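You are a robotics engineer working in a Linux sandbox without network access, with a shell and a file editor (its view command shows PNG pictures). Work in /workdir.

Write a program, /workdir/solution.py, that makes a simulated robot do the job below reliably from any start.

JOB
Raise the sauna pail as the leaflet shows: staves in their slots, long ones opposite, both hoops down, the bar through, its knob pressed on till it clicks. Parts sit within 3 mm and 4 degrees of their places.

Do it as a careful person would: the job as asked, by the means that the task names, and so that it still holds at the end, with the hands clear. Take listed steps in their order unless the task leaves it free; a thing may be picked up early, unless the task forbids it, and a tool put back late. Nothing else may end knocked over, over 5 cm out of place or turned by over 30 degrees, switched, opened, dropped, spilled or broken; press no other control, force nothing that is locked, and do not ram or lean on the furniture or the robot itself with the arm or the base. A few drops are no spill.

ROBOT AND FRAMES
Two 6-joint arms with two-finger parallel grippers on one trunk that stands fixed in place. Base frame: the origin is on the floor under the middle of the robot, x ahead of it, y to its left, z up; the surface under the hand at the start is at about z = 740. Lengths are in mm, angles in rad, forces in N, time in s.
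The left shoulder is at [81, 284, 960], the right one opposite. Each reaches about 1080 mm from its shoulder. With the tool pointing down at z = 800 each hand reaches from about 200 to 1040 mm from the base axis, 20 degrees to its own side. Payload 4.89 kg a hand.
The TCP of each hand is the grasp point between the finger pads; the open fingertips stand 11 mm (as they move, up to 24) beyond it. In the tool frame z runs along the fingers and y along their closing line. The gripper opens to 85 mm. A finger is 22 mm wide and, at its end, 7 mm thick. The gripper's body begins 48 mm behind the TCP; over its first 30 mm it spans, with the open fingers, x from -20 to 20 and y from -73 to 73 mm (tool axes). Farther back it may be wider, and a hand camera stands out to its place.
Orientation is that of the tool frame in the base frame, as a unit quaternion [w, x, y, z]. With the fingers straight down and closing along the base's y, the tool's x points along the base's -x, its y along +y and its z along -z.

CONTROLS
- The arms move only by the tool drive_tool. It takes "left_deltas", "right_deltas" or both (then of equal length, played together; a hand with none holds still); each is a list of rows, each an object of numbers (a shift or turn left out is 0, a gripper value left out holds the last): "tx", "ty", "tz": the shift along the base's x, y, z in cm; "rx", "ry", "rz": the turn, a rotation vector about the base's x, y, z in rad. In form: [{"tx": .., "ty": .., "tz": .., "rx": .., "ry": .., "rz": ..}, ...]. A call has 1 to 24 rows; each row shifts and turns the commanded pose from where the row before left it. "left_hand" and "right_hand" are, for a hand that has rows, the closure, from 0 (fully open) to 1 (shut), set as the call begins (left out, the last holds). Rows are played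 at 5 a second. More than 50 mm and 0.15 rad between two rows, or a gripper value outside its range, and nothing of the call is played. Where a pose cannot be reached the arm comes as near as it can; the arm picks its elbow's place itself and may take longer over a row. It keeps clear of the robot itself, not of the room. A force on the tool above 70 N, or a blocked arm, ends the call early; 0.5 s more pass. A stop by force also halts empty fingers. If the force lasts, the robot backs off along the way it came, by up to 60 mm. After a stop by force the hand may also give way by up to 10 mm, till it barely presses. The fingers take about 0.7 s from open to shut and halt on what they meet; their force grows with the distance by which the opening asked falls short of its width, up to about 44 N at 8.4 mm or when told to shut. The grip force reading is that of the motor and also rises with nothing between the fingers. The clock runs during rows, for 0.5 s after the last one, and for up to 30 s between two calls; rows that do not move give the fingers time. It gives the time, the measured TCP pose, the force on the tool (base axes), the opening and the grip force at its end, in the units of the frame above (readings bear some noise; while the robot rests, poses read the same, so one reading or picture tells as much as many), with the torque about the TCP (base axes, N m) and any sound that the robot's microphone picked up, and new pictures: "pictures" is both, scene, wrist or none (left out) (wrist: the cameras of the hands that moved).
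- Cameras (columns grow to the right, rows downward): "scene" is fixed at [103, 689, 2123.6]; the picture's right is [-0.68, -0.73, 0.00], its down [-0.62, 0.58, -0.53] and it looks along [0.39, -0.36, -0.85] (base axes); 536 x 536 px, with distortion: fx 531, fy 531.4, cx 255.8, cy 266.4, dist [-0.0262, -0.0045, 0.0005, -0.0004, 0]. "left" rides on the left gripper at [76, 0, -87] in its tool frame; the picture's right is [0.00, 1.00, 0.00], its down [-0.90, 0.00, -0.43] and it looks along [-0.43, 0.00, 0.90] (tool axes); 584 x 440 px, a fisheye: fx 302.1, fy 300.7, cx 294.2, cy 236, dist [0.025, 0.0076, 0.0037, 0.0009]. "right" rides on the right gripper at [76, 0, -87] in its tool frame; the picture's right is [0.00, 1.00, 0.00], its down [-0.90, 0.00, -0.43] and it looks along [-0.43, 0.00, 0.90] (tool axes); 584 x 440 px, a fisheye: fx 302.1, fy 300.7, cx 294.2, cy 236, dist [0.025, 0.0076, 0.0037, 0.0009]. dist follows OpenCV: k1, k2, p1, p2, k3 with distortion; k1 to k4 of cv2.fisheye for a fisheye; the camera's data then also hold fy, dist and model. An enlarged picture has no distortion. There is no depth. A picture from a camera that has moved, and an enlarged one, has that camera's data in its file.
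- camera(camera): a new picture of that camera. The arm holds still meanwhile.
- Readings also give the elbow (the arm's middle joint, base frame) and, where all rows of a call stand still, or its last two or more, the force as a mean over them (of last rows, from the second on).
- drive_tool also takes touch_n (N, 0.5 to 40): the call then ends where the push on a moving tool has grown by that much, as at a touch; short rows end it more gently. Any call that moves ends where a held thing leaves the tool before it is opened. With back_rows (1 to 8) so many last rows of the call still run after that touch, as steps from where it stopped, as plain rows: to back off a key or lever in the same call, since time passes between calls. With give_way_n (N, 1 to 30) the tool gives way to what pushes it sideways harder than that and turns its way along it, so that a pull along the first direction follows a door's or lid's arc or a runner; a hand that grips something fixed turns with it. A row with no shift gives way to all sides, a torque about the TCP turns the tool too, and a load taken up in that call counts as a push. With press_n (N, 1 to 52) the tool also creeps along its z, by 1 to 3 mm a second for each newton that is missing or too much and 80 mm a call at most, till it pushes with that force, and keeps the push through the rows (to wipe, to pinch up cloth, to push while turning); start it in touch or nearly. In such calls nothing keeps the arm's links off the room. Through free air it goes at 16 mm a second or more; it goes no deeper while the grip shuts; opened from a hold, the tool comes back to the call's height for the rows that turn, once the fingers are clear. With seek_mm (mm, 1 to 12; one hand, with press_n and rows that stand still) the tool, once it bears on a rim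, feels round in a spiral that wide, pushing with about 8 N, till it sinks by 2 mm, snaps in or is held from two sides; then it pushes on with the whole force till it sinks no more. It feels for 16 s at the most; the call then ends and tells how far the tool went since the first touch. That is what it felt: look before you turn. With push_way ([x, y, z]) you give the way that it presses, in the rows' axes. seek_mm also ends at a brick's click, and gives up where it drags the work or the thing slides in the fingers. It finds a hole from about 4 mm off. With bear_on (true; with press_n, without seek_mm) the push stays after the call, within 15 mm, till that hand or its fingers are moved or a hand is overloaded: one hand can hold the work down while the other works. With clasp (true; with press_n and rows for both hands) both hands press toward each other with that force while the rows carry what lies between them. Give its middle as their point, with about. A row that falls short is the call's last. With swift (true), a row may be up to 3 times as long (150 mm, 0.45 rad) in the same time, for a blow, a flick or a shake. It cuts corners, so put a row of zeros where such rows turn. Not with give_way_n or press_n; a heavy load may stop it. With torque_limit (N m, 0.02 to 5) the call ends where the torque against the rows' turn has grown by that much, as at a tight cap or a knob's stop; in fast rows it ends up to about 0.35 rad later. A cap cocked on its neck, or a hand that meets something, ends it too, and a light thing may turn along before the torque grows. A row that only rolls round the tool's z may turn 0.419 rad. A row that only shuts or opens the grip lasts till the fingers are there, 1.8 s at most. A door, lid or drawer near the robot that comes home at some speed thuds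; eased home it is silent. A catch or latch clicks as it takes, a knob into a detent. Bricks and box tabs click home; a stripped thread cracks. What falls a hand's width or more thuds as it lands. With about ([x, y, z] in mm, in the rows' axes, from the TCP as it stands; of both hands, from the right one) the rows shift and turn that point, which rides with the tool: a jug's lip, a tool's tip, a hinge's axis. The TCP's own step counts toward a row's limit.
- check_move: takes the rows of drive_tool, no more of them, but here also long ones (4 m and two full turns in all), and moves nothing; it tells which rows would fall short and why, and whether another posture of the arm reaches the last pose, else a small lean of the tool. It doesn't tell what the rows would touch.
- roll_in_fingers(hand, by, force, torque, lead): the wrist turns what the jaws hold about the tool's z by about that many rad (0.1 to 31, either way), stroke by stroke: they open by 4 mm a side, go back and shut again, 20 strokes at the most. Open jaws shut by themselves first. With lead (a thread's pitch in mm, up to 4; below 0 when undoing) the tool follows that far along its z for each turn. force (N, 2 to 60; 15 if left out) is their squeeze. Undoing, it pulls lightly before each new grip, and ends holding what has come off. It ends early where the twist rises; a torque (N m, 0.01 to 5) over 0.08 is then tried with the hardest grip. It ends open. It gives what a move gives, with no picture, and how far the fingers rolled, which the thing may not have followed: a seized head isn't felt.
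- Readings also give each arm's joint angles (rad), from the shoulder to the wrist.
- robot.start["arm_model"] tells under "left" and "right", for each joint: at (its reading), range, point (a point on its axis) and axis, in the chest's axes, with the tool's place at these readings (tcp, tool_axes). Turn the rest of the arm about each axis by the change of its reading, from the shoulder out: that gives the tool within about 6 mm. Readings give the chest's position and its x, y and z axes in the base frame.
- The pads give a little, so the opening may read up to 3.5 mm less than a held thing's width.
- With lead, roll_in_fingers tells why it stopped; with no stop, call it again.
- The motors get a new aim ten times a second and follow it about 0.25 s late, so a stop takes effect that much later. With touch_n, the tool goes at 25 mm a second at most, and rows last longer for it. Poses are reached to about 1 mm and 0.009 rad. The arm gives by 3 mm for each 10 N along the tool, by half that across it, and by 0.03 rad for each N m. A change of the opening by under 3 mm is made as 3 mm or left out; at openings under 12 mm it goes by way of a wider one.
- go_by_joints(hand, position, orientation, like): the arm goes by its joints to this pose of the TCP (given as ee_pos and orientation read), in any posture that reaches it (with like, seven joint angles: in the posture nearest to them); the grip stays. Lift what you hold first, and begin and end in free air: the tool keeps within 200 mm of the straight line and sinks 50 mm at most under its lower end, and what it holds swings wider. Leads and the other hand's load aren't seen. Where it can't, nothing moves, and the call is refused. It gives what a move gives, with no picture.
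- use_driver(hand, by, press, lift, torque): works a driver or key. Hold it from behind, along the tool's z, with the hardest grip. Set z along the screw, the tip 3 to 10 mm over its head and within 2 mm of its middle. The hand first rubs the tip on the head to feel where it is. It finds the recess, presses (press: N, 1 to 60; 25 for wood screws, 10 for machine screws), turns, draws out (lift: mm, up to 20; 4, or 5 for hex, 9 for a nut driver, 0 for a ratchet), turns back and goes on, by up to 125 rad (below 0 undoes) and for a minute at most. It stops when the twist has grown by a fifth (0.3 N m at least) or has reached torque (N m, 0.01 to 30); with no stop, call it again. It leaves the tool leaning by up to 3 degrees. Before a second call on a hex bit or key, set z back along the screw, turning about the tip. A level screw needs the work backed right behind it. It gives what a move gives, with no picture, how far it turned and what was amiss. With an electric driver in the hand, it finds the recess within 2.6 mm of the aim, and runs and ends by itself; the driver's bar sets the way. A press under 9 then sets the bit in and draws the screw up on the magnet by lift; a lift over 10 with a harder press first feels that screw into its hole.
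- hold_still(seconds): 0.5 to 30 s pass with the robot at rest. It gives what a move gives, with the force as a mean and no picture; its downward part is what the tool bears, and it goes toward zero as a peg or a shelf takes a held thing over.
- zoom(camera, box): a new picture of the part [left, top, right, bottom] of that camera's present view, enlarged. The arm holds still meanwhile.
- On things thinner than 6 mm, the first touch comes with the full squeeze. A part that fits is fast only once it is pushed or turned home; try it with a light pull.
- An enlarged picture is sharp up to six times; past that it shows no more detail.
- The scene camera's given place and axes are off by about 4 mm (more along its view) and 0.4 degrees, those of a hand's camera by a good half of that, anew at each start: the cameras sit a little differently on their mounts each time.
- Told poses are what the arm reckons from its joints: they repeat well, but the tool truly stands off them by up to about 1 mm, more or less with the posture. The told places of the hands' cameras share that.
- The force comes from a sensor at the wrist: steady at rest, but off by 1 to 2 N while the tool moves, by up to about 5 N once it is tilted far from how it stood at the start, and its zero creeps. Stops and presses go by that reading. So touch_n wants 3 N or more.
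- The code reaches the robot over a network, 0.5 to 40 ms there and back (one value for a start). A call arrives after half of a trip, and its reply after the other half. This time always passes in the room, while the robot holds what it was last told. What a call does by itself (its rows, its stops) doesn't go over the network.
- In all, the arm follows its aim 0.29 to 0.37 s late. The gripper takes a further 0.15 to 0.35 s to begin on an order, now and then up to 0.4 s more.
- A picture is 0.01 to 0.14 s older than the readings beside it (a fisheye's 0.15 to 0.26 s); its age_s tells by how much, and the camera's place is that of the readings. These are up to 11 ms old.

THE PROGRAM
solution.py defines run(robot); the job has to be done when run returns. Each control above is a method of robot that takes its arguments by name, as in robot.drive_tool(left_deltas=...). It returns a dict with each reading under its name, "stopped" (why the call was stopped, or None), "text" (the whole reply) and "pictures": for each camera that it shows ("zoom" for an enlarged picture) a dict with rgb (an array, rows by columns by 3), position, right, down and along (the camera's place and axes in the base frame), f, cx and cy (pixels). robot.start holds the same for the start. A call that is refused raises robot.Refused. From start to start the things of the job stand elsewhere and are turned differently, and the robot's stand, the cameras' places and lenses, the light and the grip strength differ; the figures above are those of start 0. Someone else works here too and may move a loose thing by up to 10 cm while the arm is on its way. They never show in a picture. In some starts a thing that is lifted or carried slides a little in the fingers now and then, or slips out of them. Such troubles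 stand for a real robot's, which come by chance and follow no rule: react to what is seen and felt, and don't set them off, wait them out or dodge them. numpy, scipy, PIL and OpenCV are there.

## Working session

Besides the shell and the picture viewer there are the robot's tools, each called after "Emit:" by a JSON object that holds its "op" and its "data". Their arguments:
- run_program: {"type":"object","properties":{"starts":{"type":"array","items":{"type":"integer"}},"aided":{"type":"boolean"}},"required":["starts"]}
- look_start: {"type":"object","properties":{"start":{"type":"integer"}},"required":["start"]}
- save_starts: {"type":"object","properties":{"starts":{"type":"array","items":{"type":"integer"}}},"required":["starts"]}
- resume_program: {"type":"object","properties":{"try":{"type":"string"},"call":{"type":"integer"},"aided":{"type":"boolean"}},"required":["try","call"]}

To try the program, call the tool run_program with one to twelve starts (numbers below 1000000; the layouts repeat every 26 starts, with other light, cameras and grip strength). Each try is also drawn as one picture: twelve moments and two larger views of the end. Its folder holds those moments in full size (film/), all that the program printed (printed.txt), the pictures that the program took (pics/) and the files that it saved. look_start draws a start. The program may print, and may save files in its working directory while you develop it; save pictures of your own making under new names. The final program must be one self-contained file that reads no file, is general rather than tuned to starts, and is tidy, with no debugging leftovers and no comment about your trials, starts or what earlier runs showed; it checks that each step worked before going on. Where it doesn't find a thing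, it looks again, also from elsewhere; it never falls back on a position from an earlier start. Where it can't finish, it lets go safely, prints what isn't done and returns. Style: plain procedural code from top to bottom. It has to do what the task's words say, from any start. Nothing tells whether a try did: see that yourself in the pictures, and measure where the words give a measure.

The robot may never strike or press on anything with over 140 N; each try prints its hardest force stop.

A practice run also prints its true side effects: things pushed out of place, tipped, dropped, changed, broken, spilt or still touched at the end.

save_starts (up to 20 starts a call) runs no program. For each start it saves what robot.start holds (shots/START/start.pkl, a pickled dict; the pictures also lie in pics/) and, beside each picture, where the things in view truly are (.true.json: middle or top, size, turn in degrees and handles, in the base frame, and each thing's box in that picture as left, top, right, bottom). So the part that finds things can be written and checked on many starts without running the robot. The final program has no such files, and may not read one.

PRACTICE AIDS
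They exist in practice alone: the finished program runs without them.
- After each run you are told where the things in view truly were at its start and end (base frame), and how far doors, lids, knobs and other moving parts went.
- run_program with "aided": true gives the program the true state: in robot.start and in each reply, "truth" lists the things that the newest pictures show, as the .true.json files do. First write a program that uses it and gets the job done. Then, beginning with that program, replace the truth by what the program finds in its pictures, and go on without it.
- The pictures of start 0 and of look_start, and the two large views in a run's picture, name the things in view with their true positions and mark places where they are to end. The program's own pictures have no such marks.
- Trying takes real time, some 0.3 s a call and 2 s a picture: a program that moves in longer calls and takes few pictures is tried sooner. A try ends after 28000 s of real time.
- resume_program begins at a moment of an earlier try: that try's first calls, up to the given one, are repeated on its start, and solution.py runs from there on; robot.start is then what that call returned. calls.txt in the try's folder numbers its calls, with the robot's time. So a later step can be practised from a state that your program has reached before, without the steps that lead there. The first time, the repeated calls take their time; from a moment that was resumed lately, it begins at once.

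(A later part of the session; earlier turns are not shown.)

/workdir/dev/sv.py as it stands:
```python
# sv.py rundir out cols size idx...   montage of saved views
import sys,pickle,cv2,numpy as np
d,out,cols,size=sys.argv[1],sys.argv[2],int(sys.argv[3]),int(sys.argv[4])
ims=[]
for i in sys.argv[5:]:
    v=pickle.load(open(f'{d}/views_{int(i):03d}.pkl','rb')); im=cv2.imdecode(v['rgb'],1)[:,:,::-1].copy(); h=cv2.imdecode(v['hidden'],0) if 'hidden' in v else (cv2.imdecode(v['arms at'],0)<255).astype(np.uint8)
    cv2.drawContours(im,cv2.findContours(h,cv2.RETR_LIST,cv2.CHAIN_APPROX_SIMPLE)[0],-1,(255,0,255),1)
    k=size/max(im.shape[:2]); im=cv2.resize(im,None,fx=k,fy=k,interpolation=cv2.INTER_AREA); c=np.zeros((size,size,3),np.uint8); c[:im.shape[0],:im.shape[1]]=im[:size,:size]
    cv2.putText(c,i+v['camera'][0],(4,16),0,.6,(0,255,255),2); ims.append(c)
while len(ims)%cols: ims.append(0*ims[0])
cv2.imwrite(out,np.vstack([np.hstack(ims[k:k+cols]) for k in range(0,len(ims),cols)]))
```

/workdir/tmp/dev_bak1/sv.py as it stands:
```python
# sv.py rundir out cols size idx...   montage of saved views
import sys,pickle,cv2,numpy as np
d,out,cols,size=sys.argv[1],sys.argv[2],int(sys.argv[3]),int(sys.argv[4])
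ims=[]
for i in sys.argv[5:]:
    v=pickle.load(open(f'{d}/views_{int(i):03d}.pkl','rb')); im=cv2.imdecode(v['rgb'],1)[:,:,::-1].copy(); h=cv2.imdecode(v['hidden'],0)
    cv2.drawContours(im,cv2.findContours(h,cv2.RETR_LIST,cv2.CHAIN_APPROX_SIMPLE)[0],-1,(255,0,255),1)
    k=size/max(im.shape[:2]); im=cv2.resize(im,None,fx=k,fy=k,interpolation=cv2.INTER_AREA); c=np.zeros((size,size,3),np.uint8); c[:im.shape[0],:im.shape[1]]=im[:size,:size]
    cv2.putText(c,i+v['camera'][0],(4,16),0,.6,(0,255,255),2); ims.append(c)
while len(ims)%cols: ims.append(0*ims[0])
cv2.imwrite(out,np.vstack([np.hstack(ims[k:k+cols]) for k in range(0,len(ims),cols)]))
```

```bash
cd /workdir; cut -c20-220 runs/014_start19/log.txt | grep -v "trim"; cat runs/014_start19/printed.txt | tail -5
```

```text
thing wide 0.92 (array([582.49, 253.03, 740.93]), array([-0.  ,  0.01,  1.  ])) [0.92 0.  ]
pick left wide [582.49 253.11 753.43] 1.0 (array([ 0.  , -0.01, -1.  ]), array([-0.56,  0.83, -0.01])) 26.5
   check view 4 0.86 [ 0.01  0.46 -0.  ]
   shut 4.9 [0.1 0.2 0.9]
bring wide left 0.6 [618.56 -81.74 902.74] [-0.  0. -1.] [ 0.55  0.7   1.24  1.93  1.57 -1.21]
held left left views 5 wide 0.62 [-0.11  1.84 -2.02] [ 0.36 -0.13  0.  ] w 4.9
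   down 184.0 0.0 [ -0.37   0.8  186.4 ] [0.  0.4 0.2] [-0.04  0.03 -0.02] 813
   down 159.0 0.0 [ -0.11  -0.77 161.14] [0.3 0.4 0.1] [-0.03  0.09 -0.01] 816
   down 119.0 0.0 [  0.47  -0.03 121.88] [0.1 0.  0.2] [ 0.02  0.06 -0.01] 818
   down 91.22277868448478 0.0 [ 0.59  0.17 94.48] [ 0.2 -0.2  0.1] [ 0.05  0.07 -0.01] 819
thing narrow 0.88 (array([ 577.4 , -314.17,  738.44]), array([0., 0., 1.])) [0.88 0.  ]
pick right narrow [ 577.41 -314.17  745.94] 0.8 (array([-0., -0., -1.]), array([-0.38, -0.92,  0.  ])) 26.5
   check view 14 0.81 [0.35 0.18 0.36]
   shut 4.9 [1.2 0.7 1. ]
bring narrow right 0.5 [ 759.88 -175.22  898.73] [-0. -0. -1.] [ 0.15  0.68  1.28  1.96  1.57 -0.44]
held right right views 15 narrow 0.71 [-0.75 -1.3   0.81] [ 0.37 -0.31 -0.  ] w 4.9
   down 184.0 0.0 [ -0.01  -0.15 184.18] [1.3 0.8 0.1] [-0.13  0.16  0.04] 848
   down 159.0 0.0 [  0.2   -0.26 158.88] [0.8 0.4 0.6] [-0.07  0.09  0.02] 849
   down 119.0 0.0 [  0.21  -0.17 119.18] [0.6 1.6 0.6] [-0.24  0.06  0.02] 850
   down 107.44009730860412 0.0 [  0.32  -0.37 107.38] [0.8 1.1 0.8] [-0.16  0.11  0.03] 851
thing bar 0.76 (array([535.  ,   0.1 , 760.95]), array([-0., -1., -0.])) [0.76 0.66 0.45 0.39]
pick left bar [534.79 -84.9  760.56] 1.2 (array([-0.  , -0.25, -0.97]), array([ 0.  ,  0.97, -0.25])) 46.0
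   check view 24 0.61 [ 0.97 -0.72  0.27]
   shut 25.5 [0.2 0.2 0.6]
bring bar left 0.6 [709.91   4.99 939.58] [-0.   -0.25 -0.97] [ 0.32  0.65  1.26  1.99  1.33 -1.24]
held left left views 25 bar 0.69 [-0.2  -0.17  1.25] [ 0.16 -0.1  -0.  ] w 25.5
   hole 0 [0. 0.] left 0.0 [-0.31  0.46 15.99] [0.4 0.9 0.1] [-0.09  0.07 -0.04] 883
   hole 1 [0. 0.] left 0.0 [  0.99   0.44 178.53] [ 0.   4.5 -0.2] [ 0.    0.05 -0.06] 888
   touched left left 10.3 [-0.6  4.5  0.3]
   home 10.349669479907572 [-1.22  0.6  -6.99] [-0.6  4.5  0.3]
thing knob 0.96 (array([ 537.8 , -488.66,  740.12]), array([-0.,  0.,  1.])) [0.96 0.95 0.7  0.68]
pick right knob [ 537.78 -488.66  750.12] 1.6 (array([-0.27,  0.65, -0.71]), array([-0.27,  0.65,  0.71])) 48.0
   check view 30 0.98 [-0.41  0.26  0.05]
   shut 25.5 [0.2 1.4 0.7]
bring knob right 1.1 [ 709.83 -213.95  932.02] [ 0.    0.71 -0.71] [-0.15  0.51  1.63  2.    0.8  -1.78]
held right right views 31 knob 0.87 [ 0.34 -0.21  0.27] [-1.51 -0.24  0.  ] w 25.5
   touched left left 16.6 [0.1 1.2 0.1]
   backed 16.5919855349188 [-0.63 13.53 -1.31] [0.1 1.2 0.1]
   touched right left 13.5 [-0.9  1.  -0.4]
   press [-0.11  0.22 -0.45] [-0.9  1.  -0.4] left [ 0.5  0.7 -0.1] [ 0.5  0.9 -0.2] 25.5
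   press [-0.21 -0.28 -0.65] [-1.   0.7 -0.5] left [0.5 0.7 0. ] [ 0.4  0.7 -0.1] 25.5
   press [-0.19 -0.25 -1.14] [-1.5 -2.4 -0.4] left [0.5 0.9 0. ] [0.6 4.4 0.1] 25.5
   press [-0.11 -0.42 -1.35] [-1.2 -3.8 -0.6] left [0.2 0.9 0. ] [0.6 5.9 0.3] 25.5
   press [-0.06 -0.32 -1.72] [-1.2 -6.3 -0.5] left [0.8 1.  0.1] [0.4 8.6 0.4] 25.5
   press [-0.01 -0.22 -1.69] [-1.2 -7.1 -1.3] left [0.8 1.  0.2] [0.4 9.8 0.6] 25.5
   press [-0.04  0.18 -1.86] [ -1.3 -10.7  -1.1] left [1.  1.  0.3] [ 0.4 13.6  0.8] 25.5
   press [-0.09 -0.17 -2.23] [ -0.7 -11.4  -1.6] left [1.  1.6 0.1] [ 0.1 14.2  1. ] 25.5
   press [-0.06  0.1  -2.71] [ -1.4 -13.8  -1.9] left [1.3 1.2 0.3] [ 0.1 17.5  1. ] 25.5
   press [-0.06  0.2  -2.81] [ -1.3 -14.2  -1.9] left [1.3 1.1 0. ] [ 0.1 18.1  1.3] 25.5
   press [-0.03  0.27 -3.29] [ -1.  -16.7  -1.9] left [1.5 0.7 0.1] [-0.1 21.1  1.6] 25.5
   press [-0.08  0.53 -3.56] [ -1.1 -17.3  -1.9] left [1.5 0.9 0.1] [ 0.  21.8  1.7] 25.5
   press [-0.18  0.13 -4.06] [ -0.3 -19.4  -2.8] left [1.3 0.9 0.1] [ 0.1 23.9  1.8] 25.5
   press [-0.25  0.21 -4.85] [ -0.6 -20.8  -2.4] left [2.  0.8 0.3] [ 0.2 26.3  2. ] 25.5
   press [-0.35  0.46 -4.94] [ -0.6 -22.1  -2.4] left [2.1 0.7 0.3] [ 0.1 27.9  2.1] 25.9
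   press [-0.4   0.75 -5.42] [ -0.4 -24.7  -3.3] left [2.4 1.1 0.3] [-0.3 30.9  3.4] 25.5
   press [-0.4   0.42 -5.71] [ -0.4 -26.8  -1.5] left [2.5 1.1 0.3] [-0.3 32.5  4. ] 25.5
   press [-0.33  0.65 -5.78] [ -0.5 -29.4  -1.3] left [2.8 1.2 0.7] [-0.6 35.9  3.7] 25.5
   press [-0.43  0.72 -6.28] [ -0.5 -31.1  -1.6] left [3.  1.2 0.7] [-0.2 38.   3.7] 25.5
   press [-0.38  1.01 -6.15] [ -0.9 -33.3  -1.8] left [3.2 1.  0.8] [-0.4 41.3  3.5] 25.5
   press [-0.4   1.25 -6.15] [ -0.5 -34.7  -1.7] left [3.  0.7 0.8] [-0.5 43.2  3.8] 25.5
   press [-0.32  1.08 -6.7 ] [ -0.7 -36.8  -1.9] left [3.  1.2 0.8] [-0.6 44.7  3.8] 25.5
   press [-0.32  1.08 -6.8 ] [ -0.7 -38.4  -2.3] left [3.1 1.1 0.9] [-0.6 47.1  3.8] 25.5
   press [-0.37  1.34 -7.07] [ -0.7 -42.1  -2.4] left [3.7 1.  0.8] [-0.8 51.1  3.8] 25.5
   press [-0.37  1.44 -6.97] [ -0.5 -42.8  -3.1] left [3.4 0.9 0.8] [-0.5 52.2  4.1] 25.5
   press [-0.39  1.76 -7.23] [ -0.3 -45.5  -2.4] left [3.9 1.1 0.9] [-0.7 55.1  4.5] 25.5
   TEXT ['heard: thud'] {'right_hand': 0.5294117647058824}
```

```bash
cd /workdir; python3 dev/sv.py runs/014_start19 tmp/b.png 4 360 17 18 25 26 31 32 33 35
```

```text
(no output)
```

View /workdir/tmp/b.png

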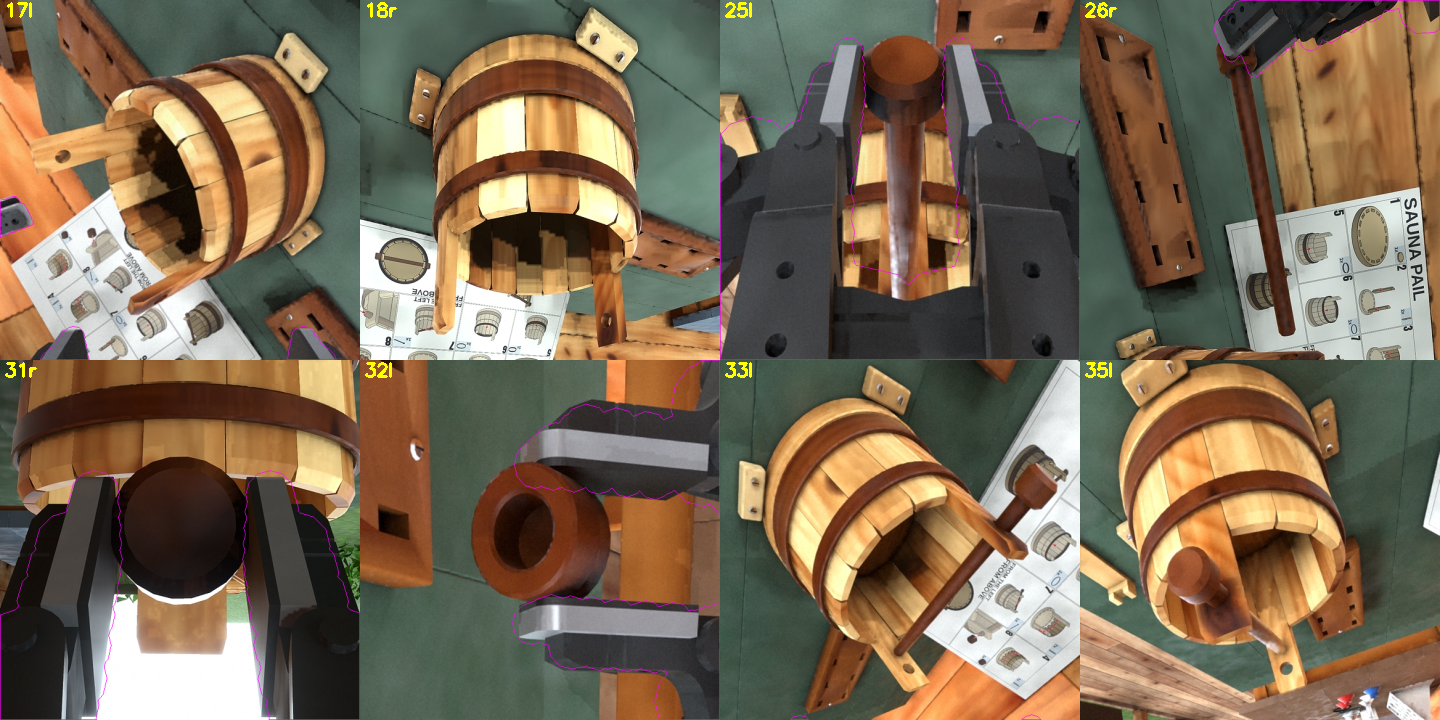

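```bash
cd /workdir; ls dev; wc -l dev/p*.py; cat dev/build.sh; cat dev/p9_rest.py
```

```text
base.py
build.sh
e1.py
e2.py
e3.py
e4.py
e5.py
e6.py
e7.py
e8.py
ed.py
env.py
kin.py
load.py
mont.py
mv0.py
p0_head.py
p1_kin.py
p2_move.py
p3_cam.py
p4_fit.py
p5_find.py
p6_things.py
p7_plan.py
p8_stave.py
p9_rest.py
p_dev.py
resume_head.py
st.py
sv.py
t_base.py
t_find.py
t_hand.py
t_pick.py
t_things.py
vis.py
   103 dev/p0_head.py
   176 dev/p1_kin.py
   150 dev/p2_move.py
   116 dev/p3_cam.py
   127 dev/p4_fit.py
   368 dev/p5_find.py
   173 dev/p6_things.py
   251 dev/p7_plan.py
   451 dev/p8_stave.py
   219 dev/p9_rest.py
    16 dev/p_dev.py
  2150 total
#!/bin/bash
# build.sh [main part]  -> development solution.py
cd /workdir/dev
cat p0_head.py p_dev.py p1_kin.py p2_move.py p3_cam.py p4_fit.py p5_find.py p6_things.py p7_plan.py p8_stave.py $(ls p9_rest.py 2>/dev/null) ${1:-p10_run.py} > ../solution.py
python3 -m py_compile ../solution.py
# ---------------------------------------------------------------- fetching hoops, bar and knob
def thing_way(name, hand):
    """Poses of a thing at the pail: where it starts on its way in, and how far the hand takes it."""
    base = world["bases"][hand]
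    if name in HOOP_SIZES:
        return [base @ shift(z=TOP["long"] + 25), base @ shift(z=TOP["short"] + 13 - HOOP_SIZES[name][2])]
    bar = base @ pose_of([0, UPPER_RADIUS, HOLE_HEIGHT], axes_from(-EY, EX))
    if name == "bar":
        return [bar @ shift(z=-BAR_LENGTH - 20), bar]
    return [bar @ shift(z=BAR_LENGTH + 110), bar @ shift(z=2 * UPPER_RADIUS)]


def thing_grasps(name):
    """Tool poses, in a thing's frame and short of their roll round its axis, with their costs and the width."""
    if name in HOOP_SIZES:
        inner, outer, height = HOOP_SIZES[name]
        return tool_on([(inner + outer) / 2, 0, height], -EZ, np.array([EX, -EX]), 4.5, 11), np.zeros(2), 4.5
    width, way, front = (2 * HEAD_RADIUS, 1, 0) if name == "bar" else (2 * KNOB_RADIUS, -1, 0)
    pitch, side = grid(np.radians([0, 15, 30, 45, 60]), [1, -1])
    along = np.cos(pitch)[:, None] * EX + np.sin(pitch)[:, None] * way * EZ
    depth = 7 - 4 * pitch
    back = 1.5 + 11 * np.cos(pitch) + depth * np.sin(pitch)
    T = tool_on((front - way * back)[:, None] * EZ, along, side[:, None] * EY, width, depth)
    return T, ((pitch - (0.26 if name == "bar" else 0.8)) / 0.4) ** 2 + 2 * (way * T[:, 2, 0] > 0), width


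def rolled(grasps):
    """The grasps in all their rolls round the z axis; the roll is the first index."""
    return np.array([turned(k * np.pi / 16 * EZ) @ grasps for k in range(32)])


def fitting_grasp(name, hand, grasp, width):
    """Cost and roll of a grasp with which the hand can best take the thing on its way at the pail."""
    grasps, boxes = rolled(grasp), scene_boxes(name)
    start, end = (S @ grasps for S in thing_way(name, hand))
    good = reaches(hand, end, start)
    good[good] = hand_gap(end[good], width + 14, boxes) > 0
    good[good] = box_gaps(link_balls(forward(hand, inverse(hand, end[good]))[1]), boxes).min(1, initial=30) > 10
    cost = 0.3 * joint_cost(inverse(hand, end), inverse(hand, rest_pose(hand))) + 2 * (1 + end[:, 2, 2])
    cost = np.where(good, cost + (6 - hand_gap(end, width + 40, boxes, 6.0)) / 8, np.inf)
    return cost.min(), grasps[cost.argmin()]


def plan_thing(name):
    """The best way to pick a thing up so that the same hand can fit it."""
    S, best = world["things"][name], {"cost": np.inf}
    grasps, costs, width = thing_grasps(name)
    for hand in {"bar": ["left"], "knob": ["right"]}.get(name, HANDS):
        cost = np.tile(costs + [fitting_grasp(name, hand, grasp, width)[0] for grasp in grasps], 32)
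        T = (S @ rolled(grasps)).reshape(-1, 4, 4)
        cost = np.where(T[:, 2, 2] < -0.5, cost + 30 * T[:, 2, 1] ** 2 + jitter(len(T)), np.inf)
        total, _, k = best_grasp(T, cost, width + 22, width, {hand: 0}, scene_boxes(name), thing_boxes(name, S), 0.5)
        if total < best["cost"]:
            best = {"cost": total, "hand": hand, "tool": T[k], "opening": width + 22, "width": width}
            best["info"] = (T[k][:3, 2], T[k][:3, 0])  #DEV
    return best


def look_for_thing(robot, name):
    """Finds a thing where it was last, else round there, else anywhere on the bench; the last look is a close one."""
    things, near = world["things"], 55.0 if name == "knob" else 125.0
    radius = near if name in things else None
    for _ in range(7):
        if radius:
            centre = np.append(apply(things[name], middle_of(name))[:2], TABLE + 12)
            views = look_at(robot, "left" if centre[1] > 0 else "right", centre, radius, max(200, 1.9 * radius))
            grade, T = find_thing(name, views, centre, radius)
        else:
            world["surveys"] += 1
            views = [view for _, views in survey(robot, 0.7 * world["surveys"]) for view in views]
            grade, T = find_thing(name, views, world["base"][:3, 3] + 60 * EX, np.array([360, 680]))
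        if grade < 0.55:
            radius = near + 120 if radius == near else None
            continue
        things[name] = T
        if radius == near and length(apply(T, middle_of(name))[:2] - centre[:2]) < 30:
            return
        radius = near
    raise Trouble("the %s wasn't found" % NAMES[name])


def bring(robot, name):
    """Takes a thing to the pail and looks how it sits in the hand. Gives the hand and its pose in the thing's frame."""
    hand = next((hand for hand in HANDS if arms[hand]["held"]), None)
    if hand is None:
        look_for_thing(robot, name)
        plan = plan_thing(name)
        if not np.isfinite(plan["cost"]):
            raise Trouble("the %s can't be taken where it lies" % NAMES[name])
        pick_up(robot, name, world["things"][name], plan)
        hand = plan["hand"]
        del world["things"][name]
    held, other = arms[hand]["held"], OTHER[hand]
    cost, grasp = fitting_grasp(name, hand, invert(held["grip"]), held["width"])
    hold(hand, name, invert(grasp), held["width"])
    way = thing_way(name, hand)
    watching = watching_pose(other, apply(way[0], middle_of(name)), EY if name == "knob" else EX, [S @ grasp for S in way])
    trace("bring", name, hand, round(cost, 1), (way[1] @ grasp)[:3, 3], (way[1] @ grasp)[:3, 2], inverse(hand, way[1] @ grasp)[0])  #DEV
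    move(robot, {hand: way[0] @ grasp, other: watching}, {other: OPEN}, still=2)
    if not holds(hand):
        raise Trouble("the %s slipped out" % NAMES[name])
    locate_held(robot, hand, hand)
    return hand, invert(arms[hand]["held"]["grip"])


NAMES = {"wide": "wide hoop", "narrow": "narrow hoop", "bar": "bar", "knob": "knob"}


def let_go(robot, hand, spare=14.0):
    width = arms[hand]["held"]["width"]
    forget_load(hand)
    set_width(robot, hand, width + spare)


# ---------------------------------------------------------------- the hoops
def lower_hoop(robot, name):
    """Lowers a hoop round the staves as far as the fingers can go, and lets it slide from there."""
    hand, grasp = bring(robot, name)
    high, _ = thing_way(name, hand)
    tips = apply(grasp, fingertip(arms[hand]["width"]) * EZ)[2]
    go(robot, hand, high @ grasp)
    trimmed = np.eye(4)
    for height in (TOP["long"] + 5, TOP["long"] - 20, TOP["short"] + 10, TOP["short"] + 2 - tips):
        T = world["bases"][hand] @ shift(z=height) @ grasp
        left = reach_down(robot, hand, trimmed @ T, 4.0)
        trace("   down", height, left, (invert(world["bases"][hand]) @ held_pose(hand))[:3, 3], arms[hand]["force"], arms[hand]["moment"], world["calls"])  #DEV
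        if left > 3:
            break
        if height > TOP["short"]:
            trimmed = trim(robot, hand, T, invert(grasp)[:3, 3], trimmed)
    if not holds(hand):
        raise Trouble("the %s slipped out" % NAMES[name])
    if height - 3 + left > TOP["long"] - 15:
        go(robot, hand, high @ grasp, step=10.0)
        raise Trouble("the %s didn't pass the long staves" % NAMES[name])
    let_go(robot, hand)
    go(robot, hand, shift(z=90) @ arms[hand]["aim"])


def view_pail(robot, height):
    """Views of the pail's wall from the left and the right, the near side and above."""
    centre, views = world["base"][:3, 3] + height * EZ, []
    for x, y in ((-220, 130), (60, 250)):
        for hand in HANDS:
            T = look_pose(hand, centre, centre + [x, y * SIDE[hand], 170])
            if T is not None and travel(robot, {hand: T}, {hand: OPEN}, still=2):
                views.append(take_view(robot, hand, np.vstack([around(centre + z * EZ, 112) for z in (-height - 10, 170 - height)])))
    return views


# ---------------------------------------------------------------- the bar and the knob
SEARCH = np.array([(0, 0), (0, 1), (0, -1), (1, 0), (-1, 0), (1, 1), (-1, -1), (1, -1), (-1, 1)], float)


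def thread_bar(robot):
    """Threads the bar through both long staves, feeling for each hole, till its head lies against the first."""
    hand, grasp = bring(robot, "bar")
    start, home = thing_way("bar", hand)
    holes, tip = np.array([[0, 0, 5], [0, 0, 2 * UPPER_RADIUS - 5]]), apply(invert(grasp), BAR_LENGTH * EZ)

    def at_depth(depth):
        way = unit(holes[1] - holes[0])
        return home @ pose_of(holes[0] + way * (depth - 5 - BAR_LENGTH), axes_from(way, EY)) @ grasp

    go(robot, hand, at_depth(-20))
    for k, face in enumerate((0, 2 * UPPER_RADIUS - 11)):
        for aside in 2.8 * SEARCH:
            holes[k:, :2] = holes[0, :2] * k + aside
            left = reach_down(robot, hand, at_depth(face - 6), 8.0)
            trimmed = trim(robot, hand, at_depth(face - 6), tip, way=EY)
            left = left or reach_down(robot, hand, trimmed @ at_depth(face + 16), 6.0)
            trace("   hole", k, aside, "left", left, apply(invert(home) @ arms[hand]["pose"], tip), arms[hand]["force"], arms[hand]["moment"], world["calls"])  #DEV
            if not holds(hand):
                raise Trouble("the bar slipped out")
            if left < 11:
                break
            go(robot, hand, trimmed @ at_depth(face - 6), step=5.0)
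        else:
            go(robot, hand, at_depth(-20), step=10.0)
            raise Trouble("the bar didn't find a hole")
    left = reach_down(robot, hand, trimmed @ at_depth(BAR_LENGTH + 2), 6.0)
    trace("   home", left, (invert(home) @ held_pose(hand))[:3, 3], arms[hand]["force"])  #DEV
    let_go(robot, hand)
    world["things"]["bar"] = home
    back_off(robot, hand)


def press_knob(robot):
    """The left hand backs the bar's head while the right presses the knob on."""
    _, grasp = bring(robot, "knob")
    snapshot()  #DEV
    head = apply(thing_way("bar", "left")[1], -HEAD_LENGTH * EZ)
    backing = tool_on(head + 11 * EY, -EZ, EX, 0, 7)[0]
    tip = thing_way("bar", "right")[1] @ shift(z=BAR_LENGTH)
    tip[2, 3] -= 0.8
    move(robot, {"left": shift(y=25, z=50) @ backing, "right": tip @ shift(z=30) @ grasp}, {"left": 0})
    go(robot, "left", shift(y=25) @ backing)
    left = reach_down(robot, "left", shift(y=-3) @ backing, 3.0)
    trace("   backed", left, arms["left"]["pose"][:3, 3] - backing[:3, 3], arms["left"]["force"])  #DEV
    backing = arms["left"]["pose"]
    reach_down(robot, "right", tip @ shift(z=4) @ grasp)
    trimmed = trim(robot, "right", tip @ shift(z=4) @ grasp, invert(grasp)[:3, 3], way=EY)
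    reach_down(robot, "right", trimmed @ tip @ shift(z=-14) @ grasp, 4.0)
    for _ in range(45):
        at = (invert(tip) @ held_pose("right"))[:3, 3]
        push = -arms["right"]["force"][1]
        aims = {"right": shift(y=1.0) @ arms["right"]["aim"],
                "left": pose_of((backing - arms["left"]["pose"])[:3, 3] * [0, 0.8, 0]) @ arms["left"]["aim"]}
        trace("   press", at, arms["right"]["force"], "left", (arms["left"]["pose"] - backing)[:3, 3], arms["left"]["force"], arms["right"]["width"])  #DEV
        if push > 45 or at[2] < -14:
            break
        reply = drive(robot, {hand: [aims[hand]] for hand in HANDS})
        if "click" in reply["text"]:
            trace("   press", (invert(tip) @ held_pose("right"))[:3, 3], arms["right"]["force"], "left", (arms["left"]["pose"] - backing)[:3, 3], arms["left"]["force"], arms["right"]["width"])  #DEV
            break
    drive(robot, {hand: [arms[hand]["pose"]] for hand in HANDS})
    let_go(robot, "right")
    go(robot, "left", shift(y=20) @ arms["left"]["aim"], shift(y=20, z=60) @ arms["left"]["aim"])
    back_off(robot, "right")
```

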